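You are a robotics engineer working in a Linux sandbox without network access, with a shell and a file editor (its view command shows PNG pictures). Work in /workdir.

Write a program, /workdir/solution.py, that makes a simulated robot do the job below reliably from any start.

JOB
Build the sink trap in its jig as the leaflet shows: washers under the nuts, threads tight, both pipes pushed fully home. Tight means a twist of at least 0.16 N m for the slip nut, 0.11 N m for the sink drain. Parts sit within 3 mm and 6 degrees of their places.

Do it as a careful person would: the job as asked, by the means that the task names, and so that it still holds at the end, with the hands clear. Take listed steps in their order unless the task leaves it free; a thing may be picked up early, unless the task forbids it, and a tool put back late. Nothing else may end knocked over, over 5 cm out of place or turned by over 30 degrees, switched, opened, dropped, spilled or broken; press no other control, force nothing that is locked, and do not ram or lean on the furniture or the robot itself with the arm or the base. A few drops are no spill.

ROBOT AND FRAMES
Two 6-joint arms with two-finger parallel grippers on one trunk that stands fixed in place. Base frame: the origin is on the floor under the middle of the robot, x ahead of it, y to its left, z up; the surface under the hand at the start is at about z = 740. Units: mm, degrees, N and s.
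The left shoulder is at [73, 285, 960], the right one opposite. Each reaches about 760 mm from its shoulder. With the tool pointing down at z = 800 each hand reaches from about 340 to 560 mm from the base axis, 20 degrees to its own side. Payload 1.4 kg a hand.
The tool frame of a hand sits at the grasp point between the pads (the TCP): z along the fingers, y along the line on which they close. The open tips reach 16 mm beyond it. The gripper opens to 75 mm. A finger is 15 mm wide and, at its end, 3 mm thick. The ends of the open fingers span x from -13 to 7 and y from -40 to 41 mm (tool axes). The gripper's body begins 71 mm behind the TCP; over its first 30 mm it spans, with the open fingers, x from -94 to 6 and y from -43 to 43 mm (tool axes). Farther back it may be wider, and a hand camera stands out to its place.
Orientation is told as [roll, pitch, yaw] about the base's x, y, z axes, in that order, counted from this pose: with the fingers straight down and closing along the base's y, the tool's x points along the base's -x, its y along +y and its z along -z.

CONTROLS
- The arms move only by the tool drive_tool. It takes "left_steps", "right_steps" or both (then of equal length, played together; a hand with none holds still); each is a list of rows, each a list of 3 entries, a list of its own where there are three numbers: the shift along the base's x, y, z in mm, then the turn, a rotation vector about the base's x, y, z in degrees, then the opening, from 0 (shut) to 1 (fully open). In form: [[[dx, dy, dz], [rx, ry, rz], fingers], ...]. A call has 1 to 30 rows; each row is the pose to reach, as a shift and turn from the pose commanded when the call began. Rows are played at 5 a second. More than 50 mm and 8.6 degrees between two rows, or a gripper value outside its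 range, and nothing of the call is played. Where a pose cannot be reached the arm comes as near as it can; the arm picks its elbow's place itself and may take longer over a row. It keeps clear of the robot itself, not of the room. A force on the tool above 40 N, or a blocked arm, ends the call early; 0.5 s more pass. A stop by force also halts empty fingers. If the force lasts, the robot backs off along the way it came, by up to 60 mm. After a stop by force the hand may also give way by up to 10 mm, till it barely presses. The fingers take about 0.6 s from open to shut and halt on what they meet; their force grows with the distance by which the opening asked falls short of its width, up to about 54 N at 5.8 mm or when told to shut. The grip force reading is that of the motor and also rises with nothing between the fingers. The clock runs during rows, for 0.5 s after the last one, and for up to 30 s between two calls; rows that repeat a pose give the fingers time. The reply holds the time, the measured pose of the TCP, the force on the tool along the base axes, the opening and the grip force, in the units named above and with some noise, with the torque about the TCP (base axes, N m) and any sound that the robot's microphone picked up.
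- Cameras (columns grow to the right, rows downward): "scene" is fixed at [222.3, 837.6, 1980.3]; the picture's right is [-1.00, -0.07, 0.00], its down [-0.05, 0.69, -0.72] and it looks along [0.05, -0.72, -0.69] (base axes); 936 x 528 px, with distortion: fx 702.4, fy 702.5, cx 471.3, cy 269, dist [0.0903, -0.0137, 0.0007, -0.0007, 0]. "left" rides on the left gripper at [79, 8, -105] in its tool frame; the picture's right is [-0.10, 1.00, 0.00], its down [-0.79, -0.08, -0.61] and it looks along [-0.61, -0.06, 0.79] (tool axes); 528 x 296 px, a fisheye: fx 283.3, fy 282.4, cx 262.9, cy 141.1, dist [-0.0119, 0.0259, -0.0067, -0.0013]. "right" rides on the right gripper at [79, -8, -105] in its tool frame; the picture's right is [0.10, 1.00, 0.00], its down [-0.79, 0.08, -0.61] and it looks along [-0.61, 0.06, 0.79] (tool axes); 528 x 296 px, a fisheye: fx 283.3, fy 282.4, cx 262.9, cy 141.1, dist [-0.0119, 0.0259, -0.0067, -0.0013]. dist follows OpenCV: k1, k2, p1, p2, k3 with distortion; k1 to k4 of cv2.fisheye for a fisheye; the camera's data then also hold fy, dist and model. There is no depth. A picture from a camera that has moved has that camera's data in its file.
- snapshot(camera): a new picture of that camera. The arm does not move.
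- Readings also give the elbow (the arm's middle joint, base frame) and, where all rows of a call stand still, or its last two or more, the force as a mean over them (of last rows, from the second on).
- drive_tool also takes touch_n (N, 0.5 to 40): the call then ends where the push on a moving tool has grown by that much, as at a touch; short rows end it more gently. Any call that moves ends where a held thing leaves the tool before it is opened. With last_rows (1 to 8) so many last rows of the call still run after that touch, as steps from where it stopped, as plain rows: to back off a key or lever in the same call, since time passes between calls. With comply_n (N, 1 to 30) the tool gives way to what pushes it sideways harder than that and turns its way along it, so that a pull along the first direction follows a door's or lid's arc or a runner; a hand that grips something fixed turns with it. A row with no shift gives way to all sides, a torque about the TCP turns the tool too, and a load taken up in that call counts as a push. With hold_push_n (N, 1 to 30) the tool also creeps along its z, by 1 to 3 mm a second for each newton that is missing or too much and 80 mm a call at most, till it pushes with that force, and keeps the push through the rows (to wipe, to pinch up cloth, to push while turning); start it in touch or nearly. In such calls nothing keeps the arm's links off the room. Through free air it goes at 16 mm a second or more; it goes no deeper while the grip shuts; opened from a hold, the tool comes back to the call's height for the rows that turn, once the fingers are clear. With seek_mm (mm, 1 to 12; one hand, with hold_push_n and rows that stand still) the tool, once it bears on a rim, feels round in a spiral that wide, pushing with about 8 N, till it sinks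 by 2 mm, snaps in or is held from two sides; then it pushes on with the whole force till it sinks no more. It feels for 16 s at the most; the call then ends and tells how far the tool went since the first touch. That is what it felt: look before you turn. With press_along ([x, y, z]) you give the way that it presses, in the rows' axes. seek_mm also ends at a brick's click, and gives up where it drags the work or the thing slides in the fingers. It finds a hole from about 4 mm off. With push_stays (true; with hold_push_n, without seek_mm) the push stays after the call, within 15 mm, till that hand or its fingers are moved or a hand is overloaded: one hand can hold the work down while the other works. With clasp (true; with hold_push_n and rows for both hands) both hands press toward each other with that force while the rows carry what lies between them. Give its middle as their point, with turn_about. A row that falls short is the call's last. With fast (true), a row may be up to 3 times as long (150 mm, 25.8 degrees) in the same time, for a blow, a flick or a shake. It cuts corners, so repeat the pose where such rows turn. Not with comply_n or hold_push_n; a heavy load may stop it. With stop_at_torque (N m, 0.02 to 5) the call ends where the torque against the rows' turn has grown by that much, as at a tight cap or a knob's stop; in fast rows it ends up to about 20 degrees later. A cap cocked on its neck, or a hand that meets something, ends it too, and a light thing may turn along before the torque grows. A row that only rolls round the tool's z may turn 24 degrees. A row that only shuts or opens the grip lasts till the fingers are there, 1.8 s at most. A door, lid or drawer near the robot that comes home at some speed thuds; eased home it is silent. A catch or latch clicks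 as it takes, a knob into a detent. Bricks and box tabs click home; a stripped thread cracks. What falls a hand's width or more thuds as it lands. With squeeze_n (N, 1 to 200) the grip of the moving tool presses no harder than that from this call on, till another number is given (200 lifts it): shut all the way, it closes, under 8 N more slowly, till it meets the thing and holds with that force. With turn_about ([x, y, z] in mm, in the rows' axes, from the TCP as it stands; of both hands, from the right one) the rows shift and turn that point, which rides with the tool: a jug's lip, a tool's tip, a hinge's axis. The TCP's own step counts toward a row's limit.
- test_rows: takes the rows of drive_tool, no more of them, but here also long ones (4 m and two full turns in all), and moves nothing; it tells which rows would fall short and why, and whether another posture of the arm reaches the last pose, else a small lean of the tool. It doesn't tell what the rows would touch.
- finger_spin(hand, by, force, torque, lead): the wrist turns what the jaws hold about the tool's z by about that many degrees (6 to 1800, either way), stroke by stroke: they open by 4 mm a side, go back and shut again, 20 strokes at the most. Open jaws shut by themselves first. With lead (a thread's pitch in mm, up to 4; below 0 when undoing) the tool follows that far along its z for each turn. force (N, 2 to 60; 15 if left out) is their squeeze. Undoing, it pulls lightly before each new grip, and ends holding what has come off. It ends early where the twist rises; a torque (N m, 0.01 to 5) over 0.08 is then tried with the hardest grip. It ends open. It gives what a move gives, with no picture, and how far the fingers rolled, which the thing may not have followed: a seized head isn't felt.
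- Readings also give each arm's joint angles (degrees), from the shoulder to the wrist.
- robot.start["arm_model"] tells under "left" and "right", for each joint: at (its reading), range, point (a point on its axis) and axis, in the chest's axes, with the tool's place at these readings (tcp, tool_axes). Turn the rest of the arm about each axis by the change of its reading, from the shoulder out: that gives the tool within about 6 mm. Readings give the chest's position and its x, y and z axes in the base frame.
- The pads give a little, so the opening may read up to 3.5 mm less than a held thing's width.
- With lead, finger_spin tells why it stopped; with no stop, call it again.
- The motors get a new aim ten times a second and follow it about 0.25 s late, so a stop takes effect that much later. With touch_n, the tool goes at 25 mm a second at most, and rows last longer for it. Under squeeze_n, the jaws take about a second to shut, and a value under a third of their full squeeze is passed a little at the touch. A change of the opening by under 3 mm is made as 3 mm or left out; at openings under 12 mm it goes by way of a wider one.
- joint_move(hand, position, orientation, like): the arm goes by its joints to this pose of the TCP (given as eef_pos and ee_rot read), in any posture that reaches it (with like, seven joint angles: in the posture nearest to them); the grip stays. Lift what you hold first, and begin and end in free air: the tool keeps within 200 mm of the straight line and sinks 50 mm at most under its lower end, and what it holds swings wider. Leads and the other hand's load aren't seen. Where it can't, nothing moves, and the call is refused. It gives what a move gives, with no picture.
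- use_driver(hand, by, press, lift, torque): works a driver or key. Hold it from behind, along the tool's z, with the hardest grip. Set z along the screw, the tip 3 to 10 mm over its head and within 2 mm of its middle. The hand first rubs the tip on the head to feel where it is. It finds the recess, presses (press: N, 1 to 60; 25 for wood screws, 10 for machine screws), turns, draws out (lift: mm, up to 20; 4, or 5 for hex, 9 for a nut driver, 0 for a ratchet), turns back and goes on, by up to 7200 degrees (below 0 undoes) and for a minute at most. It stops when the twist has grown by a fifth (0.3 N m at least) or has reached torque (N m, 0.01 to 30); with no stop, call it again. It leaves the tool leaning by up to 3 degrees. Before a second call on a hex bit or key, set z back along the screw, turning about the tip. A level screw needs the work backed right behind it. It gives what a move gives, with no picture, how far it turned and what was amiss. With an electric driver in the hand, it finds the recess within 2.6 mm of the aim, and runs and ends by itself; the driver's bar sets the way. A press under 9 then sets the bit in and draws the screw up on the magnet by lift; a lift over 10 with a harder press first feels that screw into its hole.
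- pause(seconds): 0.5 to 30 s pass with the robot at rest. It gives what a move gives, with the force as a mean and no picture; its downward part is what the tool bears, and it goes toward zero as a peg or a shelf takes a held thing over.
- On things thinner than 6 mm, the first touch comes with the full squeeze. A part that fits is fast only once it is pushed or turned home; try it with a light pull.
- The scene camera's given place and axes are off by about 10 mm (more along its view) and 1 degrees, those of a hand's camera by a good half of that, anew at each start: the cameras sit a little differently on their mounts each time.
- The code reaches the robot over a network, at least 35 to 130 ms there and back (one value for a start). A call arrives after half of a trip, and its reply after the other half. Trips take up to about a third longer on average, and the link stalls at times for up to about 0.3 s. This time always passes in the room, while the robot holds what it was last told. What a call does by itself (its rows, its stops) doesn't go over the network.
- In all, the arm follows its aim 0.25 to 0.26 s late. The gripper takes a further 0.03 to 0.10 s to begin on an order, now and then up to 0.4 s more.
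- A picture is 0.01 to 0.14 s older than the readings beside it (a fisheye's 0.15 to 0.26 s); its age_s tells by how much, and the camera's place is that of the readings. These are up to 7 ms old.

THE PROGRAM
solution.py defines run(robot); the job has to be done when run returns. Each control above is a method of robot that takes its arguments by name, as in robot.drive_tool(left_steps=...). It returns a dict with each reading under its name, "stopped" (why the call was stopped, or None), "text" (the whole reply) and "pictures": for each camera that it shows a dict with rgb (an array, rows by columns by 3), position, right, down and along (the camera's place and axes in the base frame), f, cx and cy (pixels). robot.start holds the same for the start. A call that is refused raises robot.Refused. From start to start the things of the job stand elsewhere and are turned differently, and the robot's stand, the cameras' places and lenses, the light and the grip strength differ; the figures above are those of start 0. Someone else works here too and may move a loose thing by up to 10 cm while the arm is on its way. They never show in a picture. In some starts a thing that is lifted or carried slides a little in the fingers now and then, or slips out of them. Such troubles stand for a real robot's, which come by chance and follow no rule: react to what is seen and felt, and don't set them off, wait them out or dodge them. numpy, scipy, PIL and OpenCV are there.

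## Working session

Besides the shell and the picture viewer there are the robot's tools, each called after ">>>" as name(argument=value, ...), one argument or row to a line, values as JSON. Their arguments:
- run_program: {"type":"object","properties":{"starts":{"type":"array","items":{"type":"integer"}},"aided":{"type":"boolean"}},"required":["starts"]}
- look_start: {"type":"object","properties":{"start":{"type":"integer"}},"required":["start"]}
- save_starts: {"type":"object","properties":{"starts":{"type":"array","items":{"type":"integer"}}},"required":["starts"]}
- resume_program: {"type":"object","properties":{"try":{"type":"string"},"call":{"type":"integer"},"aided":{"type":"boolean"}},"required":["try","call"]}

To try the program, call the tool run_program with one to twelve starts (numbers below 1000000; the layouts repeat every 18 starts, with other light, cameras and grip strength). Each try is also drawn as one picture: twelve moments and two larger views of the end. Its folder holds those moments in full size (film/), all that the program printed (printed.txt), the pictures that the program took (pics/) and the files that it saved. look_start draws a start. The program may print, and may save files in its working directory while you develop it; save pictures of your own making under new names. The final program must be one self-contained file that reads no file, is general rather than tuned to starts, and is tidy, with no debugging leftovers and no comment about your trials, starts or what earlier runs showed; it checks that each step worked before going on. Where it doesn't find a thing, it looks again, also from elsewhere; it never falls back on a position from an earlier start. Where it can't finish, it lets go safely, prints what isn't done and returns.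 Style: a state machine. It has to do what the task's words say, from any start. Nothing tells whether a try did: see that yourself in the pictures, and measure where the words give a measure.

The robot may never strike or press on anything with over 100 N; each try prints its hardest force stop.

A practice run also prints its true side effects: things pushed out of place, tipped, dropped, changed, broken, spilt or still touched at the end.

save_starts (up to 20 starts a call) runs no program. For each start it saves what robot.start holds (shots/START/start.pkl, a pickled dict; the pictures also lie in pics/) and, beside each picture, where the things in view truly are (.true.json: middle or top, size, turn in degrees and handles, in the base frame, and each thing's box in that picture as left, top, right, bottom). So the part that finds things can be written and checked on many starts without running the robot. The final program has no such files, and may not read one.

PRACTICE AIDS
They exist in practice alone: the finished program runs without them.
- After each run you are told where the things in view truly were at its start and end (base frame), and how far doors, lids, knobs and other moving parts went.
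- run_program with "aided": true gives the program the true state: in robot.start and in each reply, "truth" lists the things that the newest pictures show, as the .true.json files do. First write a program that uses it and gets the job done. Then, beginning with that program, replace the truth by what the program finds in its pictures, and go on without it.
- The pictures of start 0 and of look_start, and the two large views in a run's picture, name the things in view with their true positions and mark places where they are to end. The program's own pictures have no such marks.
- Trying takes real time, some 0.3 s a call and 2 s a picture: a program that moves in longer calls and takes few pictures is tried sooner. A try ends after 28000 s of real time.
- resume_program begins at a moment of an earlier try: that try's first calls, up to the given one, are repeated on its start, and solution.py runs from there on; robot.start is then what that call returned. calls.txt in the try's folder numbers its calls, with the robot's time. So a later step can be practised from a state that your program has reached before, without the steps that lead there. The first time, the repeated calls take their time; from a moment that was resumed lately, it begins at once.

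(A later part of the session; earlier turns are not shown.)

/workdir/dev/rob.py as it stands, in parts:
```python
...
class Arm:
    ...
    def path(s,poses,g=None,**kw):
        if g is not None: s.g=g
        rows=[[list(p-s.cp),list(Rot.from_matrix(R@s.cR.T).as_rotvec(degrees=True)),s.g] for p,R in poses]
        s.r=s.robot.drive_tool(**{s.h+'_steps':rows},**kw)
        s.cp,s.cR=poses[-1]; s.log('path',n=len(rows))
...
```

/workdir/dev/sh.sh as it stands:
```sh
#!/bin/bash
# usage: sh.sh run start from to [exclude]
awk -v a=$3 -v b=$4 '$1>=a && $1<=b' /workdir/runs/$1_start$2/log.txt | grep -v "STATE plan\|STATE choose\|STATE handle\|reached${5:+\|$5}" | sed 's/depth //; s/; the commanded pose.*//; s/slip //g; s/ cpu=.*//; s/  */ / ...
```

```bash
cd /workdir; W=150 dev/sh.sh 063 36 517 748 'advance\|closed' | grep 'look\|gauge' | sed 's/drift.*//; s/#gauge r//' | paste - - | awk '{$1=$1}1' | sed 's/ [0-9]* look / | /; s/side //; s/tilt //' | cut -c1-150 | awk 'NR<14||NR%4==0'; python - <<'E'
import cv2,numpy as np,glob,os
fs=sorted(int(os.path.basename(f)[:-4]) for f in glob.glob('/workdir/runs/063_start36/g/*.jpg'))
def near(n): return min(fs,key=lambda f:abs(f-n))
ims=[]
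for n in (525,552,585,649,741,748):
    i=cv2.resize(cv2.imread(f'/workdir/runs/063_start36/g/{near(n)}.jpg'),(450,345),interpolation=cv2.INTER_AREA); cv2.putText(i,str(near(n)),(5,22),0,.7,(0,255,255),2); ims.append(i)
cv2.imwrite('/workdir/dev/v.png',np.vstack([np.hstack(ims[:3]),np.hstack(ims[3:])]))
E
```

```text
517 nut 0.87/270 521 jig 0.96/378 bend 0.75/185 washer 0.94/50 washer 0.67/96 nut 0.52/184 nut 0.82/271
521 look -32.6 2.2 1.4 F [ 1. -1. 1.] roll -3.7 530 jig 0.96/410 bend 0.76/174 washer 0.94/53 washer 0.61/79 nut 0.55/192 nut 0.80/271
530 look -25.0 1.0 2.5 F [-0. -0. -1.] roll -3.7 539 jig 0.95/419 bend 0.79/154 washer 0.95/55 washer 0.75/75 nut 0.58/190 nut 0.80/270
539 look -22.0 0.2 3.2 F [ 1. -1. 0.] roll -3.6 548 jig 0.96/452 bend 0.81/145 washer 0.95/59 washer 0.30/93 nut 0.59/189 nut 0.77/242
548 look -10.6 0.4 3.7 F [ 0. -0. 1.] roll -3.0 552 jig 0.95/455 bend 0.81/144 washer 0.93/57 washer 0.35/94 nut 0.73/182 nut 0.79/239
552 look -10.2 0.9 3.1 F [0. 0. 2.] roll -2.0 561 jig 0.97/426 bend 0.84/152 washer 0.95/56 washer 0.30/76 nut 0.67/177 nut 0.79/272
561 look -20.1 0.3 2.1 F [-0. -0. -1.] roll -2.0 567 jig 0.96/463 bend 0.84/140 washer 0.94/52 washer 0.16/96 nut 0.68/160 nut 0.73/239
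567 look -10.2 1.1 4.2 F [-1. 0. 1.] roll -0.5 576 jig 0.96/442 bend 0.80/142 washer 0.92/49 washer 0.17/82 nut 0.67/152 nut 0.78/272
576 look -18.2 0.3 3.4 F [ 1. -1. 1.] roll -0.4 582 jig 0.95/465 bend 0.80/148 washer 0.91/43 washer 0.29/91 nut 0.73/144 nut 0.72/242
582 look -10.4 0.7 4.6 F [-1. 1. 2.] roll 0.6 585 jig 0.95/465 bend 0.82/141 washer 0.86/42 washer 0.31/93 nut 0.78/138 nut 0.71/242
585 look -10.6 0.6 5.3 F [-0. -0. 2.] roll 1.2 594 jig 0.95/439 bend 0.83/156 washer 0.90/41 washer 0.22/76 nut 0.69/131 nut 0.78/271
594 look -19.8 1.2 4.6 F [ 0. 0. -1.] roll 1.2 599 jig 0.96/418 bend 0.81/166 washer 0.94/53 washer 0.16/74 nut 0.76/169 nut 0.74/272
599 look -20.0 0.6 0.5 F [-1. 1. -0.] roll 1.4 606 jig 0.95/458 bend 0.76/147 washer 0.95/58 washer 0.34/89 nut 0.52/171 nut 0.73/254
619 look -19.8 0.8 3.4 F [-0. 0. -1.] roll 4.2 621 jig 0.97/444 bend 0.78/144 washer 0.94/48 washer 0.23/77 nut 0.77/145 nut 0.81/271
643 look -18.0 0.4 0.4 F [-1. -0. -0.] roll 4.4 649 jig 0.96/458 bend 0.86/151 washer 0.93/55 washer 0.24/97 nut 0.79/178 nut 0.71/240
670 look -9.0 1.4 1.6 F [ 0. 0. -1.] roll 3.1 679 jig 0.32/455 bend 0.81/146 washer 0.96/48 washer 0.24/99 nut 0.85/158 nut 0.71/238
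700 look -8.8 2.0 1.5 F [ 0. -1. -1.] roll 1.0 709 jig 0.25/444 bend 0.78/147 washer 0.98/48 washer 0.26/97 nut 0.81/156 nut 0.71/237
728 look -8.7 1.2 1.7 F [-1. 1. -2.] roll 0.6 737 jig 0.15/448 bend 0.80/148 washer 1.00/46 washer 0.23/99 nut 0.77/155 nut 0.76/236
```

View /workdir/dev/v.png

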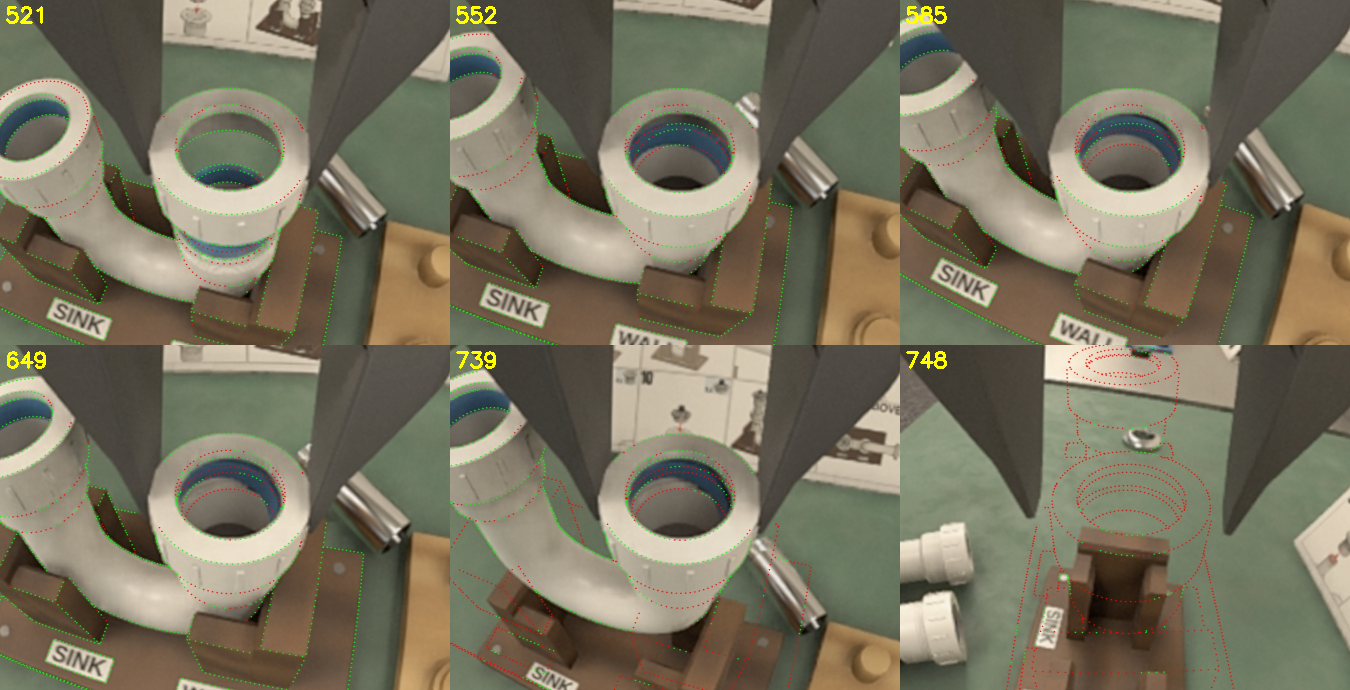

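```bash
cd /workdir; cat > dev/strokes.sh <<'E'
#!/bin/bash
awk -v a=${3:-0} -v b=${4:-99999} '$1>=a&&$1<=b{ if(/STATE tighten/) printf "\n%s %s:",$1,$5; else if(/ grasp /&&on) printf " %s t%d s%s",$4,$5,$7; else if(/ stroke /){ if($5!=d) printf " |%.1f",$5; d=$5; printf " %.0f",$7*100; if($9<49.5&&$9>0||($9>53&&$9<56)) printf "(w%d)",$9} else if(/STOPPED/&&on) printf " STOP"; if(/STATE/) on=/tighten/}' /workdir/runs/$1_start$2/log.txt; echo
E
chmod +x dev/strokes.sh; for s in 31 35 27 28 33 43; do echo -n "== $s"; dev/strokes.sh 063 $s; done; W=110 dev/sh.sh 063 31 1536 1580 '#\|closed' | tail -22
```

```text
== 31
361 nut: right t27 s90 |-5.7 13 11 |-5.6 11 7 |-5.1 10 10 |-4.5 8 7 |-4.0 12 11 |-3.2 12 6 |-2.5 13 10 |-1.6 11 7 |-1.2 13 8 |-0.5 11 27 |0.1 49 |0.2 64
524 nut: right t26 s120 |-6.8 11 9 7 |-6.1 9 8 13 |-5.3 7 8 6 |-7.3 9 6 10 |-4.0 10 8 7 |-3.0 10 12 10 |-1.7 8 13 7 |-1.1 14 44 |-0.4 50
1609 drain: right t37 s90 |-7.5 7 6 |-7.9 7 9 |-7.9 10 10 |-8.1 6 5 |-8.2 9 10 |-8.2 9 5 |-8.2 3 7 10 9 |-8.3 8 5 |-8.2 8 8 |-8.4 3 8 |-8.2 7 11 |-8.3 40 |-8.4 49
== 35
412 nut: right t13 s150 |-6.8 7 8 4 |-6.2 7 3 5 |-5.2 8 13 9 |-4.2 10 10 7 |-3.2 10 7 7 |-2.5 9 10 34 |-1.3 48
522 nut: right t11 s150 |-7.9 8 5 9 |-7.3 9 8 5 |-6.3 8 7 8 |-5.0 9 11 8 |-4.1 9 5 8 |-3.5 6 8 44 |-2.3 27 |-2.2 30
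604 nut: right t15 s120 |-2.0 25(w48) STOP
626 nut: right t2 s150 |-2.6 24(w47) STOP
649 nut: right t6 s150 |-3.5 48 |-3.4 53
682 nut: right t12 s150 |-2.1 6(w39) STOP
704 nut: right t34 s150 |-1.1 43 |-1.0 54
== 27
447 nut: right t28 s90 |-6.1 8 9 |-5.5 12 8 |-4.8 9 5 |-4.2 9 11 |-3.7 10 13 |-3.1 11 10 |-2.4 12 6 |-1.4 9 8 |-0.8 9 12 |-0.4 15 30 |0.4 70
592 nut: right t13 s150 |-6.4 9 8 9 |-6.2 6 8 8 |-5.8 7 10 4 |-5.0 11 10 8 |-3.8 9 8 8 |-2.5 9 9 35 |-1.5 48
1178 drain: right t49 s120 |-0.9 9 10 4 |-1.9 9 8 7 |-2.2 10 11 12 |-2.0 10 9 6 |-1.9 3 6 10 |-1.4 6 8 11 |-1.0 8 9 7 |-0.6 5 6 8 |-0.2 10 9 9 |0.2 52 |0.4 60
== 28
622 nut: right t34 s90 |-5.9 9 9 |-5.4 9 8 |-4.8 12 5 |-4.2 11 10 |-3.6 11 8 |-3.0 12 9 |-2.4 8 10 |-2.0 8 8 |-1.1 10 7 |-0.6 11 19 |0.0 47 |0.2 53
777 nut: right t24 s120 |-6.6 7 7 5 |-6.3 5 6 8 |-5.3 11 9 4 |-4.8 9 5 10 |-3.9 9 8 7 |-3.1 9 11 10 |-2.0 8 7 12 |-1.5 10 57 |-0.7 50
== 33
425 nut: right t44 s90 |-5.9 9 8 |-5.4 7 7 |-4.9 12 10 |-4.5 11 10 |-3.9 9 9 |-3.4 7 10 |-2.7 8 8 |-2.0 13 9 |-1.5 11 10 |-0.8 9 26 |-0.2 58 |-0.2 49
571 nut: right t34 s90 |-6.7 8 8 |-6.0 7 6 |-5.3 7 8 |-4.7 6 11 |-4.1 8 10 |-3.4 3 8 |-2.8 9 13 |-2.3 7 9 |-1.7 8 10 |-1.0 9 27 |-0.4 28 29 |-0.3 45
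1261 drain: left t66 s90 |-0.8 10 13 |-0.6 7 1 |-0.1 6 9 |-0.2 6 9 |0.0 9 9 |0.1 2 6 |0.0 9 8 |-0.1 8 6 |0.0 9 5 |0.2 10 9 |0.2 7 6 |0.3 6 5 |0.3 10 32 |0.3 19 |0.2 32
== 43
390 nut: left t29 s120 |-6.2 9 9 8 |-5.7 10 8 8 |-5.0 13 8 13 |-4.2 10 15 10 |-3.4 8 10 11 |-2.5 9 7 9 |-1.6 12 10 11 |-0.8 14 47 |-0.4 25 |-0.0 37
518 nut: left t29 s90 |-6.5 8 9 |-6.0 9 13 |-5.2 9 9 |-4.6 7 12 |-4.0 8 10 |-3.6 5 10 |-2.9 8 12 |-2.4 11 12 |-1.7 9 15 |-1.1 10 27 |-0.6 55 |-0.3 67
1105 drain: left t45 s90 |-3.9 6 12 |-4.0 6 10 |-3.6 12 10 |-3.4 6 9 |-2.9 10 5 |-2.7 6 8 |-2.6 10 6 |-2.0 7 5 |-1.6 5 4 |-1.6 7 4 |-1.4 6 8 |-1.4 8 14 |-1.3 40 |-1.3 43
1539 look -15.9 side 2.2 tilt 2.3 F [-1. 1. -2.] roll 5.3
1543 look -15.7 side 1.1 tilt 1.3 F [ 4. -0. -1.] roll 5.4
1547 look -15.1 side 0.5 tilt 1.3 F [ 0. -1. -1.] roll 5.3
1548 advance 0 -14.7 side 0.9 tilt 1.6 F [-4. 1. -2.] roll 5.3
1549 advance 0 -12.1 side 0.7 tilt 1.5 F [-1. 0. -2.] roll 5.3
1550 advance 0 -11.9 side 1.1 tilt 1.7 F [-3. -0. -1.] roll 5.3
1551 advance 0 -11.6 side 1.3 tilt 1.8 F [ 1. -0. 0.] roll 5.3
1552 look -11.7 side 1.0 tilt 2.3 F [ 1. -0. 0.] roll 5.1
1561 look -16.9 side 0.9 tilt 1.6 F [-0. -1. -1.] roll 5.9
1570 look -16.5 side 0.2 tilt 2.0 F [-5. 1. -3.] roll 5.6
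1571 advance 0 -12.8 side 0.8 tilt 2.0 F [ 4. -0. 1.] roll 5.6
1572 advance 0 -11.0 side 0.3 tilt 2.3 F [-1. -0. -2.] roll 5.6
1573 advance 0 -10.0 side 1.7 tilt 2.3 F [-2. -0. -2.] roll 5.6
1574 advance 0 -10.1 side 1.6 tilt 2.6 F [-0. 0. -1.] roll 5.6
1575 advance 0 -9.8 side 1.6 tilt 2.8 F [-1. -0. -2.] roll 5.6
1576 look -10.6 side 0.9 tilt 3.7 F [-1. -0. -2.] roll 5.2
```

```bash
cd /workdir; wc -l src/*.py; cat dev/core.py; cat dev/ck.py; ls dev
```

```text
   148 src/a_geom.py
   188 src/b_shapes.py
   266 src/c_vision.py
    57 src/d_hand.py
    83 src/e_kin.py
   282 src/f_arm.py
    68 src/g_models.py
   108 src/h_calibrate.py
   224 src/i_find.py
   141 src/j_space.py
   125 src/k_parts.py
   373 src/m_bench.py
   195 src/n_route.py
    92 src/o_gauge.py
   171 src/p_handle.py
   354 src/q_mate.py
   295 src/r_job.py
  3170 total
import glob,os,pickle,json,time
for _f in sorted(glob.glob('/workdir/src/*.py')): exec(compile(open(_f).read(),_f,'exec'))
from lib import grid,show,zoom
np.set_printoptions(precision=2,suppress=True,linewidth=200)
def draw(pic,items,k=2,gain=1.,box=None,flip=True):
    """items: (outline, T) or (uv array, colour)"""
    im=cv2.resize(pic.rgb,None,fx=k,fy=k,interpolation=cv2.INTER_CUBIC)
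    im=(255*np.clip(im/255.*gain,0,1)**.75).astype(np.uint8)
    for it in items:
        if isinstance(it[0],Outline):
            o,T=it
            if o.count<8: continue
            o.seek(T,2); e,w=o.errors(T,1.5); pts=zip(o.uv,[(0,255,0) if g else (255,0,0) for g in (abs(e)<1.2)&(w>.1)])
        else: pts=[(u,it[1]) for u in it[0]]
        for u,c in pts: cv2.circle(im,tuple(int(round(((a+.5)*k-.5)*16)) for a in u),14 if k>2 else 10,c,-1,cv2.LINE_AA,4)
    if box is not None:
        (cx,cy),w,h=box; x0=int(np.clip(cx-w/2,0,pic.width-w)); y0=int(np.clip(cy-h/2,0,pic.height-h)); im=im[y0*k:(y0+h)*k,x0*k:(x0+w)*k]
    return np.ascontiguousarray(im[::-1,::-1]) if flip and pic.fisheye else im
from scipy.spatial import cKDTree
def refine_dims(make,D,views,free,its=4,prior=(20,20,20,5,5,5),reach=2.5,sd=2.,others=None,spacing=2.):
    """views: list of [pic,T]; T updated in place"""
    for it in range(its):
        sh=make(**D); sh2=[make(**{**D,k:D[k]+.1}) for k in free]
        H=np.eye(len(free))/sd**2; g=np.zeros(len(free)); sup=[]; es=[]
        for v in views:
            p,U=v[:2]; ot=v[2] if len(v)>2 else ()
            o=Outline(p,sh,U,ot,spacing=spacing)
            if o.count<10: continue
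            x,_=fit(lambda x:[U@nudge(x)],[o],prior,(reach,2)); U=v[1]=U@nudge(x)
            o=Outline(p,sh,U,ot,spacing=spacing); sup.append(o.support(U)); o.seek(U,reach); e,w=o.errors(U,reach*.4); es.append(e[w>.3])
            eye=inv(U)[:3,3]; uv=p.project(apply(U,o.points))
            dn=lambda Q:np.sum((p.project(apply(U,Q))-uv)*o.normal,1)
            Jp=np.stack([dn(apply(nudge(1e-3*a),o.points))*1e3 for a in np.eye(6)],1); Jd=[]
            for s2 in sh2:
                Q,A=s2.edges(eye,.25); d,i=cKDTree(np.hstack([Q,A*3])).query(np.hstack([o.points,o.along*3]))
                dd=Q[i]-o.points; dd-=o.along*np.sum(dd*o.along,1)[:,None]
                Jd.append(np.where(d<.6,dn(o.points+dd),0)/.1)
            Jd=np.stack(Jd,1); A=Jp.T@(Jp*w[:,None])+np.diag(1/np.square(prior)); B=Jp.T@(Jd*w[:,None]); K=np.linalg.solve(A,B)
            H+=Jd.T@(Jd*w[:,None])-B.T@K; g+=Jd.T@(e*w)-K.T@(Jp.T@(e*w))
        dx=-np.linalg.solve(H,g)
        for k,d in zip(free,dx): D[k]=round(float(D[k]+np.clip(d*1.3,-1,1)),2)
        print('support %.3f rms %.3f'%(np.mean(sup),np.concatenate(es).std()),{k:D[k] for k in free})
    print('sd',dict(zip(free,np.sqrt(np.diag(np.linalg.inv(H))).round(2).tolist())))
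    return D
NOTES={}
def note(kind,*a):
    if kind in NOTES: NOTES[kind](*a)
from core import *
import io,sys,core,traceback
SH={k:v for k,v in globals().items() if isinstance(v,Shape)}
class P(pickle.Pickler):
    def persistent_id(s,o):
        if o is s.robot: return 'robot'
        if isinstance(o,Shape): return next((k for k,v in SH.items() if v is o),None)
class Gone: pass
class U(pickle.Unpickler):
    def find_class(s,m,n):
        try: return super().find_class(m,n)
        except AttributeError: return Gone
    def persistent_load(s,k): return s.robot if k=='robot' else SH[k]
def save(o,robot,name):
    with open(name,'wb') as f: p=P(f); p.robot=robot; p.dump(o)
def restore(name,robot=None):
    with open(name,'rb') as f: u=U(f); u.robot=robot; return u.load()
class Proxy:
    def __init__(s,robot,n=0): s.r,s.n,s.start,s.Refused,s.last,s.truth=robot,n,robot.start,robot.Refused,robot.start,None
    def __getattr__(s,k):
        def f(**a):
            s.n+=1; r=getattr(s.r,k)(**a)
            if k!='snapshot': s.last=r
            if r.get('truth'): s.truth=r['truth']
            if r.get('stopped'): log('STOPPED',k,r['stopped'])
            for key in r:
                if 'out of reach' in key: log('REACH',key,r[key])
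                if 'sound' in key.lower() or 'heard' in key.lower(): log('SOUND',key,r[key])
            return r
        return f
R=[None]
def log(*a):
    with open('log.txt','a') as f: print('%d'%(R[0].n if R[0] else 0),*[round(float(x),2) if isinstance(x,(float,np.floating)) else x for x in a],file=f)
def desc(m):
    if m.kind=='pass': return 'pass>%s z%d'%(m.arm.name[0],apply(m.grip,PAD)[2])
    return '%s %s z%d t%d j3=%d o%d'%(m.kind,m.arm.name[0],apply(m.grip,PAD)[2],angle_between(m.tool[:3,2],-UP),m.arm.links.joints(m.tool)[2],m.opening-m.width)+' above'*bool(m.from_above)
def n_gauge(g,pic,outs,poses,x):
    log('#gauge',g.arm.name[0],' '.join('%s %.2f/%d'%(t.name.split()[-1],s,o.count) for (t,s),o in zip(g.support.items(),outs)),'drift',x[:6].round(1),*[w for t,v in zip(g.doubts,x[6:].reshape(-1,6)) for w in (t.name.split()[-1],v.round(1))])
    os.makedirs('g',exist_ok=True); c=copy.copy(pic); c.arm=None
    with open('g/%d.pkl'%(R[0].n if R[0] else 0),'wb') as f: pickle.dump((c,[(t.name,T) for t,T in zip(g.support,poses)]),f)
    cv2.imwrite('g/%d.jpg'%(R[0].n if R[0] else 0),draw(pic,list(zip(outs,poses)),3,box=((263,120),300,230))[...,::-1])
def n_spotted(p,s,T,pic):
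    log('  spotted',p.name,s,difference(p.pose@shift(p.shape.middle),T@shift(p.shape.middle)).round(1))
    os.makedirs('g',exist_ok=True); c=copy.copy(pic); c.arm=None; U=inv(pic.pose)@T
    with open('g/%d.pkl'%R[0].n,'wb') as f: pickle.dump((c,[('before',inv(pic.pose)@p.pose),(p.name,U)]),f)
    cv2.imwrite('g/%d.jpg'%R[0].n,draw(pic,[(Outline(pic,p.shape,U),U)],3,box=((263,120),300,230))[...,::-1])
NOTES.update(gauge=n_gauge,reached=lambda a,left,d:log('  reached',left,d.round(1)),closed=lambda a,w:log('  closed',a.opening,w,R[0].last[a.name+'_grip_force']),
    spotted=n_spotted,plan=lambda p,ms:log('PLAN',p.name,' | '.join(map(desc,ms)) if ms else None),log=log)
def checkpoint(job,state):
    keep=job.bench.pictures; job.bench.pictures=keep if state=='take_stock' else []
    save((job,state),R[0],'ck_%d_%s.pkl'%(R[0].n,state)); job.bench.pictures=keep
def begin(robot,ck=None):
    """ck: (try, call)"""
    if ck is None or 'time' not in robot.start or robot.start['time']==0:
        R[0]=Proxy(robot); job=Job(R[0]); return job,job.survey
    R[0]=Proxy(robot,ck[1]); f=sorted(glob.glob('/workdir/runs/%s*/ck_%d_*.pkl'%ck),key=os.path.getmtime)[-1 if len(ck)<3 else ck[2]]
    job,state=restore(f,R[0]); refresh(job,robot); return job,getattr(job,state,None)
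def machine(job,state,until=lambda job,state:False):
    while state:
        checkpoint(job,state.__name__); log('STATE',state.__name__,job.part.name if job.part else '','t=%.0f cpu=%.0f'%(R[0].last.get('time',0),time.process_time()))
        if until(job,state.__name__): return state
        try: state=state()
        except Trouble as e: log('TROUBLE',e); return None
        except Exception: log('CRASH',traceback.format_exc(-3)); return None

def refresh(job,robot):
    """bring a checkpoint up to the present code"""
    b=job.bench; new=Job(Proxy(robot)); nb=new.bench
    for o,n in [(job,new),(b,nb)]+list(zip(b.arms,nb.arms)):
        for k,v in n.__dict__.items(): o.__dict__.setdefault(k,v)
    for o in b.parts:
        if 'pose' in o.__dict__: o.local=o.__dict__.pop('pose'); o.was=o.fitted; o.fitted=False
    for o in b.parts:
        if o.__dict__.pop('was',False): o.mark(True,o.local)
    m=dict(zip([nb.jig]+nb.parts,[b.jig]+b.parts))
    for o,n in zip(b.parts,nb.parts):
        for k,v in n.__dict__.items():
            if k not in ('pose','local','fitted') and not (k in KEEP and k in o.__dict__): o.__dict__[k]=m.get(v,v) if isinstance(v,Thing) else v
KEEP=('base','done','fast','last_seen','play')
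def n_lag(a,slid):
    with open('lag.txt','a') as f: print(a.side,a.held.weight if a.held else -1,*a.q.round(2),*(a.way*slid),*(a.command-a.q).round(2),file=f)
NOTES.update(lag=n_lag)
def n_mate(m,what):
    a=m.arm; log('  ',what,'depth %.1f side %.1f tilt %.1f'%m.offset(),'F',a.force.round(0),'roll %.1f'%m.bench.parts[0].deviation()[4])
NOTES.update(mate=n_mate,path=lambda a,p,room,slope:slope<.15 and log('  path',a.name,len(p),room,slope))
def fit_state(part):
    return as_nudge(inv(likeness(part,part.goal(),part.pose))@part.pose).round(1)

def wrench(a,point,way=0.):
    """force and torque that the tool exerts, from the leads"""
    J=a.links.jacobian(a.joints(),point); A=np.hstack([np.degrees(J[:3].T)/1000,J[3:].T])
    return np.linalg.solve(A,STIFFNESS*(a.command-a.q-a.balance(a.q)-way*a.band(a.q)))

def tru(part):
    """true centre, yaw, tilt of the nearest thing of this name; and the believed one"""
    key=part.name.split()[-1]; c=[t for t in (R[0].truth or []) if t['name'].split()[-1]==key]
    if not c: return 'unseen'
    ref=apply(part.goal(),part.shape.middle) if isinstance(part,Part) else part.middle
    t=min(c,key=lambda t:norm(np.array(t['centre'])-ref)); return '%s %s y%d t%d'%(key,' '.join('%d'%x for x in t['centre']),t['yaw'],t['tilt'])
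def lead_read(a):
    r=R[0].last; J=a.links.jacobian(a.q,a.links.tool(a.q)[:3,3])
    return -(np.degrees(np.array(r[a.name+'_contact_force'])@J[:3])/1000+np.array(r[a.name+'_torque'])@J[3:])/STIFFNESS

NOTES.update(released=lambda m,s:log('  released',s,fit_state(m.part),tru(m.part)))
def auto(robot,run):
    """the checkpoint of that run whose time is the robot's"""
    t=robot.start.get('time',0); best=None
    for d in glob.glob('/workdir/runs/%s*'%run):
        if not os.path.exists(d+'/calls.txt') or os.path.abspath(d)==os.getcwd(): continue
        for l in open(d+'/calls.txt'):
            w=l.split()
            if len(w)>2 and w[0].isdigit() and abs(float(w[1])-t)<.3 and glob.glob('%s/ck_%s_*'%(d,w[0])): best=(os.path.basename(d),int(w[0]))
    return best

class Halt(BaseException): pass
UNTIL=[None]
def n_state(job,state):
    name=state.__name__; checkpoint(job,name)
    log('STATE',name,job.part.name if job.part else '','t=%.0f cpu=%.0f'%(R[0].last.get('time',0),time.process_time()))
    if UNTIL[0] and UNTIL[0](job,name): raise Halt
def n_stock(b):
    log('STOCK',' '.join('%s:%s'%(p.name.split()[-1][:5],'?' if p.pose is None else '%d,%d,%d/%d'%(*p.middle,angle_between(p.pose[:3,2],UP))) for p in [b.board]+b.parts if not getattr(p,'fitted',0)))
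NOTES.update(state=n_state,stock=n_stock,watched=lambda p,n:log('#watched',n,fit_state(p)),
    examined=lambda p:log('EXAMINED',p.name,'%.1f %.1f %.1f'%p.misfit(),'bend',fit_state(p.base if 0 else next(q for q in [p,getattr(p,'base',0),getattr(p.base,'base',0),getattr(getattr(p.base,'base',0),'base',0)] if q.name=='trap bend')),tru(p)))
def drive(robot,ck=None,until=None,state=None,prepare=None):
    job,first=begin(robot,ck); UNTIL[0]=until
    if prepare: prepare(job)
    try: job.run(getattr(job,state) if state else first)
    except Halt: log('HALT')
    except Exception: log('CRASH',traceback.format_exc(-4))
    return job
__pycache__
a.txt
arm1.py
arm2.py
b.txt
brief.sh
cache0.pkl
cache1.pkl
cache10.pkl
cache11.pkl
cache12.pkl
cache13.pkl
cache14.pkl
cache15.pkl
cache16.pkl
cache17.pkl
cache2.pkl
cache3.pkl
cache4.pkl
cache5.pkl
cache6.pkl
cache7.pkl
cache8.pkl
cache9.pkl
cal7.pkl
cal7.py
cal8.py
cem0.py
cem1.py
ck.py
col0.py
core.py
dim1.py
ed.py
exp.py
find0.py
find1.py
fing.pkl
fing0.py
fing1.py
g.py
gz.py
jig0.py
jig1.py
jig2.py
jigT.pkl
jigT2.pkl
lag.txt
last.sh
leaf0.py
lib.py
log.txt
mem.py
mkb.py
ortho0.py
ov.py
ov0.png
ov1.png
ov2.png
parts1.py
plan0.py
plan15.pkl
plan17.pkl
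plan2.pkl
plan7.pkl
plan9.pkl
rec.py
reg.py
rob.py
sh.sh
states.py
strokes.sh
survey0.py
t1.py
t2.py
t_mock.py
t_path.py
tap0.py
thr.pkl
thr0.py
truth.py
v.png
v1.py
why.py
```

```bash
cd /workdir; cat src/q_mate.py
```

```text
# ---------------------------------------------------------------- fitting a part

def wrist_lever(arm, q):
    """How far, horizontally, the fingertips are from the wrist."""
    frames = arm.links.frames(q)
    return np.linalg.norm((frames[-1] - frames[3])[..., :2, 3], axis=-1)


class Mating:
    """A hand that brings the part in it to its place. Depths count along the way in, and are zero at home."""

    def __init__(self, bench, part, move):
        self.bench, self.part, self.move, self.arm = bench, part, move, move.arm
        self.like = move.tool @ inv(move.grip)
        self.gauge, self.near = Gauge(bench, self.arm, part.base), False
        self.aside, self.slant = np.zeros(3), IDENTITY

    def home(self):
        return likeness(self.part, self.part.goal(), self.like)

    def way(self):
        return self.home()[:3, :3] @ self.part.way

    def pose(self):
        return self.arm.tool() @ self.arm.hold

    def mouth(self):
        return apply(self.pose(), self.part.mouth)

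    def offset(self):
        """The part's depth, how far it is off to the side, and its tilt."""
        off, way = self.mouth() - apply(self.home(), self.part.mouth) - self.aside, self.way()
        return off @ way, norm(np.cross(off, way)), angle_between(self.pose()[:3, :3] @ self.part.way, way)

    def tool_at(self, depth):
        """The tool's pose with the part at a depth, set aside and slanted as is wanted at present."""
        home = self.home()
        return shift(depth * self.way() + self.aside) @ about(apply(home, self.part.mouth), self.slant) @ home @ inv(self.arm.hold)

    def aim(self, across, along):
        part = self.part
        return Aim(apply(self.arm.hold, part.mouth), self.way(), across, along, tilt=1.5, spin=8.0 if part.is_round else 1.5)

    def hover(self, depth, across, along):
        return self.arm.settle(self.tool_at(depth), self.aim(across, along))

    def advance(self, depth, force=0.0, step=2.5, across=0.5, along=0.7, patience=2):
        """Work the part in by taps till it is at a depth or goes no farther. Returns the depth reached."""
        arm, aim, idle = self.arm, self.aim(across, along), 0
        deepest = here = self.offset()[0]
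        while here < depth - 0.5 and idle < patience:
            miss, point = aim.miss(arm.tool(), self.tool_at(min(depth + along, here + step)))
            stopped = arm.tap(arm.best_change(miss, point, aim.weights), arm.load_for(point, force * self.way()), free=False)
            checked(stopped, 'fitting the ' + self.part.name)
            here = self.offset()[0]
            idle, deepest = 0 if here > deepest + 0.4 else idle + 1, max(deepest, here)
            note('mate', self, 'advance %.0f' % force)
        return here

    def look(self, touched=False):
        support = self.gauge.look(touched)
        note('mate', self, 'look')
        if is_empty(self.arm) or support[self.part] < 0.3:
            raise Trouble('the %s has slipped' % self.part.name)

    def bring(self):
        bench, arm = self.bench, self.arm
        bench.park(arm.other)
        bench.go(arm, arm.links.joints(self.tool_at(-self.part.run)))
        self.near, arm.heard = True, ''
        for again in (False, True, True):
            self.look(again)
            if self.gauge.support[self.part.base] > 0.45:
                return
        raise Trouble('the %s is not to be seen' % self.part.base.name)

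    def misses_seal(self):
        """Whether the seal that belongs under the part has gone."""
        seal = self.part.seal
        return seal in self.gauge.in_view and self.gauge.support[seal] < 0.15

    def line_up(self, across, short=3.0):
        """Bring the part to just short of where it goes in."""
        if self.offset()[0] < -self.part.entry - short - 6:
            self.hover(-self.part.entry - short - 4, 1.2, 2.5)
            self.look()
        for _ in range(3):
            self.hover(-self.part.entry - short, across, 1.8)
            self.look()
            if self.offset()[1] < 1.4 * across:
                break

    def enter(self, across, least):
        """Get the part `least` mm into its opening. Whenever it lands on the rim, try a little to one side."""
        inside = least - self.part.entry
        sideways = unit(np.cross(self.way(), self.mouth() - (self.arm.tool() @ self.arm.seat)[:3, 3]))
        for ahead, beside in ((0, 0), (0, 0), (1, 0), (-1, 0), (0, 0.7), (0, -0.7), (1.8, 0), (-1.8, 0), (1, 0.7), (-1, -0.7), (1, -0.7), (-1, 0.7)):
            self.aside = ahead * np.cross(self.way(), sideways) + beside * sideways
            self.line_up(across)
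            for along in (2.0, 1.0):
                self.advance(inside + 1.5, step=4.0, across=across, along=along)
                self.look(True)
                if self.offset()[0] > inside:
                    return
                if self.offset()[1] > 1.6 * across:
                    break
        raise Trouble('the %s does not go in' % self.part.name)

    def work_in(self):
        """Get a pipe through nut and washer, which leave it less play than the camera can make out.

        It is set down leaning outward, so that one edge dips into the nut, and is then rubbed outward till that edge
        meets the wall of the hole. Under its push the bend rolls outward to its stop, and stays there.
        Where the pipe sticks, it is rubbed and rocked to and fro, in both directions by turns.
        """
        arm, bend, side = self.arm, self.part.base, np.sign(self.part.place[0, 3])
        outward, sideways = side * bend.goal()[:3, 0], side * bend.goal()[:3, 1]
        self.aside, self.slant = -2.5 * outward, turn((ROLL + 5 - side * bend.deviation()[4]) * sideways)
        self.line_up(1.0, 6.0)
        self.advance(3 - self.part.entry, step=4.0, across=1.0, along=1.5)
        self.look(True)
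        self.aside, depth, idle = np.zeros(3), self.offset()[0], 0
        while depth < -5 and idle < 6:
            lean = np.interp(depth, (-32, -26, -20), (5, 2.5, -1.5)) * sideways
            rolled = about(apply(bend.pose, bend.pivot), turn((ROLL - side * bend.deviation()[4]) * sideways))
            rubs = np.outer((0, 2, 4, 4, 0), (depth < -21) * outward)
            if idle:
                rubs = np.outer((-2, -4, -1, 2, 4, 1, 0), outward if idle % 2 else sideways)
            goals = []
            for rub in rubs:
                self.slant = turn(lean + 0.6 * (idle > 0) * np.cross(UP, rub))
                goals.append(rolled @ self.tool_at(depth + 8))
            checked(arm.shake(goals, self.mouth(), rubs + (3 + idle) * self.way()), 'fitting the ' + self.part.name)
            note('log', 'shaken', idle)
            self.look(True)
            depth, idle = self.offset()[0], 0 if self.offset()[0] > depth + 2 else idle + 1
        self.slant = IDENTITY

    def confirm(self, depth):
        self.look(True)
        if self.offset()[0] < depth:
            raise Trouble('the %s sticks on its way in' % self.part.name)

    def back_out(self):
        if self.near and self.arm.held is self.part:
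            self.arm.glide(shift(min(-self.part.run - self.offset()[0], 0) * self.way()) @ self.arm.tool(), pace=6)

    def keep_hold(self):
        """Count the part as standing in the trap, with the hand still on it."""
        self.arm.relax()
        self.part.mark(True, spun(shift(self.offset()[0] * self.way()) @ self.home(), self.pose()))
        self.arm.held = None

    def release(self):
        """Let go, and watch where the part comes to rest."""
        arm, part = self.arm, self.part
        arm.relax()
        part.mark(True, self.pose())
        arm.grip(self.move.opening)
        arm.held = None
        gauge = Gauge(self.bench, arm, part, DROPPED)
        for distance in (15.0, BACK_OFF - 15.0):
            checked(arm.glide(drawn_back(arm.tool(), distance)), 'leaving the ' + part.name)
            support = gauge.look()[part]
        note('released', self, support)


class Grasp:
    """A hand at a part that is already in the trap. Spins are degrees about the part's axis, counted from `grip`."""
    PLAY = 13.0
    TIGHT = 0.28  # N m, as read with the friction of the joints

    def __init__(self, bench, part, arm, grip, width, stroke=0.0):
        self.bench, self.part, self.arm, self.grip, self.width, self.stroke = bench, part, arm, grip, width, stroke
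        self.bend, self.gauge = bench.parts[0], Gauge(bench, arm, part)

    @classmethod
    def best(cls, bench, part, strokes=(0,)):
        """The grasp with which a hand can most easily bear down on the part, and turn it by one of the strokes."""
        options, pads = [], apply(part.grips, [PAD])[:, 0]
        for arm in bench.arms:
            obstacles = bench.obstacles(arm, part, as_parked=True)
            Q = arm.links.joints(part.pose @ part.spins @ part.grips[:, None])
            costs = posture_cost(Q, 8) + 0.02 * travel(arm.q, Q) + 0.15 * wrist_lever(arm, Q) + bench.distaste(arm, Q)
            costs += (part.grip_costs + 2 * np.hypot(pads[:, 0], pads[:, 1]))[:, None]
            for g in np.flatnonzero(np.isfinite(costs).any(1)):
                reached = np.isfinite(costs[g])
                room = gaps(arm_balls(arm, Q[g, reached], hand_balls(arm.side, part.widths[g] + cls.PLAY)), obstacles)
                costs[g, reached] += np.where(room > 2.0, 4 * np.maximum(7 - room, 0), np.inf)
            for stroke in strokes:
                worst = np.max([np.roll(costs, k, 1) for k in range(stroke // 10 + 1)], 0) + 3000 / max(stroke, 10)
                g, s = np.unravel_index(np.argmin(worst), worst.shape)
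                options.append((worst[g, s], arm, part.spins[s] @ part.grips[g], part.widths[g], stroke))
        cost, *grasp = min(options, key=lambda option: option[0])
        note('log', 'grasp', cost, grasp[0].name, angle_between((part.pose @ grasp[1])[:3, 2], -UP), *grasp[2:])
        if np.isinf(cost):
            raise Trouble('there is no room to take hold of the ' + part.name)
        return cls(bench, part, *grasp)

    def tool_at(self, spin=0.0):
        return self.part.pose @ rot_z(spin) @ self.grip

    def swing_to(self, spin, force=None):
        checked(self.arm.glide(self.tool_at(spin), 16.0, inv(self.grip)[:3, 3], force), 'turning the ' + self.part.name)

    def come(self):
        """Bring the open hand round the part: straight, if it is close by and nothing is in the way."""
        bench, arm = self.bench, self.arm
        for hand in bench.arms:
            if self.part.distance(apply(hand.tool(), [PAD]))[0] < 35:
                hand.grip(min(hand.opening + self.PLAY, FULL_OPENING))
                way = arm.links.joints(np.array([blend(hand.tool(), self.tool_at(), share) for share in np.linspace(0.2, 1, 8)]))
                balls = arm_balls(arm, way, hand_balls(arm.side, self.width + self.PLAY))
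                if hand is arm and joint_margin(way).min() > 2 and gaps(balls, bench.obstacles(arm)).min() > 1.0:
                    return
                checked(hand.glide(drawn_back(hand.tool())), 'leaving the ' + self.part.name)
        bench.park(arm.other)
        stand_off(bench, Move('hold', arm, self.tool_at(), opening=self.width + self.PLAY))
        self.gauge.look(True)
        checked(arm.glide(drawn_back(self.tool_at(), 20)), 'reaching for the ' + self.part.name)
        arm.settle(drawn_back(self.tool_at(), 20), Aim(PAD, arm.tool()[:3, 2], across=2.5, along=4.0, tilt=3.0))
        self.gauge.look()

    def take_hold(self, squeeze):
        arm = self.arm
        arm.grip(self.width + self.PLAY)
        self.swing_to(0.0)
        if self.gauge.look(True)[self.part] < 0.3:
            raise Trouble('the %s is not to be seen between the fingers' % self.part.name)
        arm.settle(self.tool_at(), Aim(PAD, across=2.5, along=2.0, tilt=3.0, spin=10.0 if self.part.is_round else 2.0), tries=5)
        arm.grip(0.0, squeeze)
        if not max(self.width - 7, 1.5) < arm.opening < self.width + 4:
            raise Trouble('the fingers did not close on the ' + self.part.name)

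    def turn(self, stroke):
        """Make one stroke down the thread, with a squeeze under which the fingers slip on a tight part.

        Returns whether the part has resisted like a tight one.
        """
        self.take_hold(17.0)
        for spin in np.linspace(0, -stroke, (stroke + 49) // 50 + 1)[1:]:
            self.swing_to(spin, -2.5 * UP)
            resisted = self.arm.torque[2] > self.TIGHT
            note('log', 'stroke', spin, 'depth', self.part.misfit()[0], 'twist', self.arm.torque[2], 'w', self.arm.opening)
            if resisted:
                break
        self.arm.relax()
        return resisted

    def watch_roll(self):
        """The bend rolls in the jig when the hand moves what is fixed to it; work out how far it has."""
        centre, axis = apply(self.bend.pose, self.bend.pivot), self.bench.jig.pose[:3, 1]
        was, now = (np.cross(apply(tool, PAD) - centre, axis) for tool in (self.tool_at(), self.arm.tool()))
        self.bend.pose = about(centre, swing(was, now)) @ self.bend.pose
        self.look()

    def look(self):
        """Look at the part while the fingers are shut on it."""
        self.gauge.look(True)
        self.grip = inv(self.part.pose) @ self.arm.tool()

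    def align(self):
        """Turn the part about its axis till it points the right way."""
        arm, part = self.arm, self.part
        for _ in range(5):
            spin = as_nudge(inv(part.place) @ part.local)[5]
            note('log', 'spin', spin)
            if abs(spin) < 0.8:
                break
            arm.settle(self.tool_at(-spin), Aim(inv(self.grip)[:3, 3], across=1.0, along=2.0, tilt=2.0, spin=0.6), tries=4)
            part.pose = spun(part.pose, arm.tool() @ inv(self.grip))
            self.watch_roll()

    def push(self):
        """Push the part down ever harder, the hardest pushes only briefly. Returns whether it has snapped home."""
        arm, part = self.arm, self.part
        for force in np.arange(4.0, 41.0, 4.0):
            snapped = any('snap' in hand.heard for hand in self.bench.arms)
            command = arm.pressing(apply(part.pose, 15 * UP), -force * part.pose[:3, 2])
            if arm.can_keep(command):
                arm.play(np.linspace(arm.command, command, 4)[1:])
            elif not snapped:
                arm.play([command, command, arm.command], rest=0)
            note('log', 'push', force, arm.can_keep(command), arm.force.round(0), arm.torque, part.misfit()[0], difference(self.tool_at(), arm.tool()).round(1))
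            if snapped:
                break
            if force in (8.0, 16.0):
                self.watch_roll()
        arm.relax(rows=5)
        if any('snap' in hand.heard for hand in self.bench.arms):
            part.make_fast()
        self.watch_roll()
        return part.fast

    def straighten(self):
        """Stand the trap upright in the jig."""
        arm, bend = self.arm, self.bend
        for _ in range(4):
            lean = turn_vector(swing(bend.pose[:3, 2], bend.goal()[:3, 2]))
            roll = lean @ self.bench.jig.pose[:3, 1]
            note('log', 'roll', roll, norm(lean))
            if abs(roll) < 0.7:
                break
            goal = about(apply(bend.pose, bend.pivot), turn(lean)) @ arm.tool()
            arm.settle(goal, Aim(PAD, across=1.0, along=1.0, tilt=2.0), tries=5)
            self.watch_roll()

    def slide(self, distance):
        """Move the part along its way in."""
        arm, way = self.arm, self.part.pose[:3, :3] @ self.part.way
        before = apply(arm.tool(), PAD)
        arm.settle(shift(distance * way) @ arm.tool(), Aim(PAD, way, across=1.0, along=0.5, tilt=2.0))
        self.part.pose = shift((apply(arm.tool(), PAD) - before) @ way * way) @ self.part.pose

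    def take_out(self):
        """Count the part as being in the hand again, and draw it out of the trap."""
        arm, part = self.arm, self.part
        away = -(part.run + part.misfit()[0]) * part.goal()[:3, :3] @ part.way
        part.mark(False, part.pose)
        arm.held, arm.hold, arm.width = part, inv(arm.tool()) @ part.pose, self.width
        checked(arm.glide(shift(away) @ arm.tool(), pace=6), 'taking out the ' + part.name)

    def let_go(self):
        self.arm.grip(self.width + self.PLAY)
        checked(self.arm.glide(drawn_back(self.arm.tool())), 'leaving the ' + self.part.name)
        self.gauge.look(True)


def take_grasp(bench, part, squeeze):
    grasp = Grasp.best(bench, part)
    grasp.come()
    grasp.take_hold(squeeze)
    grasp.look()
    return grasp


def watch(bench, part, doubt):
    """Look at a fitted part from two sides. Returns whether it was to be seen."""
    if not part.could_be_there():
        part.local = likeness(part, part.place, part.local)
    eyes, seen, local = [], 0, part.local
    for _ in range(4):
        arm = bench.aim_at(part.middle, eyes, square_to=part.pose[:3, 2] * (part.how == SLID_ON))
        if arm is not None:
            eyes.append((arm.tool() @ arm.seat)[:3, 3])
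            if Gauge(bench, arm, part, doubt * 0.6 ** seen).look()[part] > 0.45 and part.could_be_there():
                seen, local = seen + 1, part.local
            note('watched', part, seen)
            part.local = local
        if seen == 2:
            break
    return seen > 0
```

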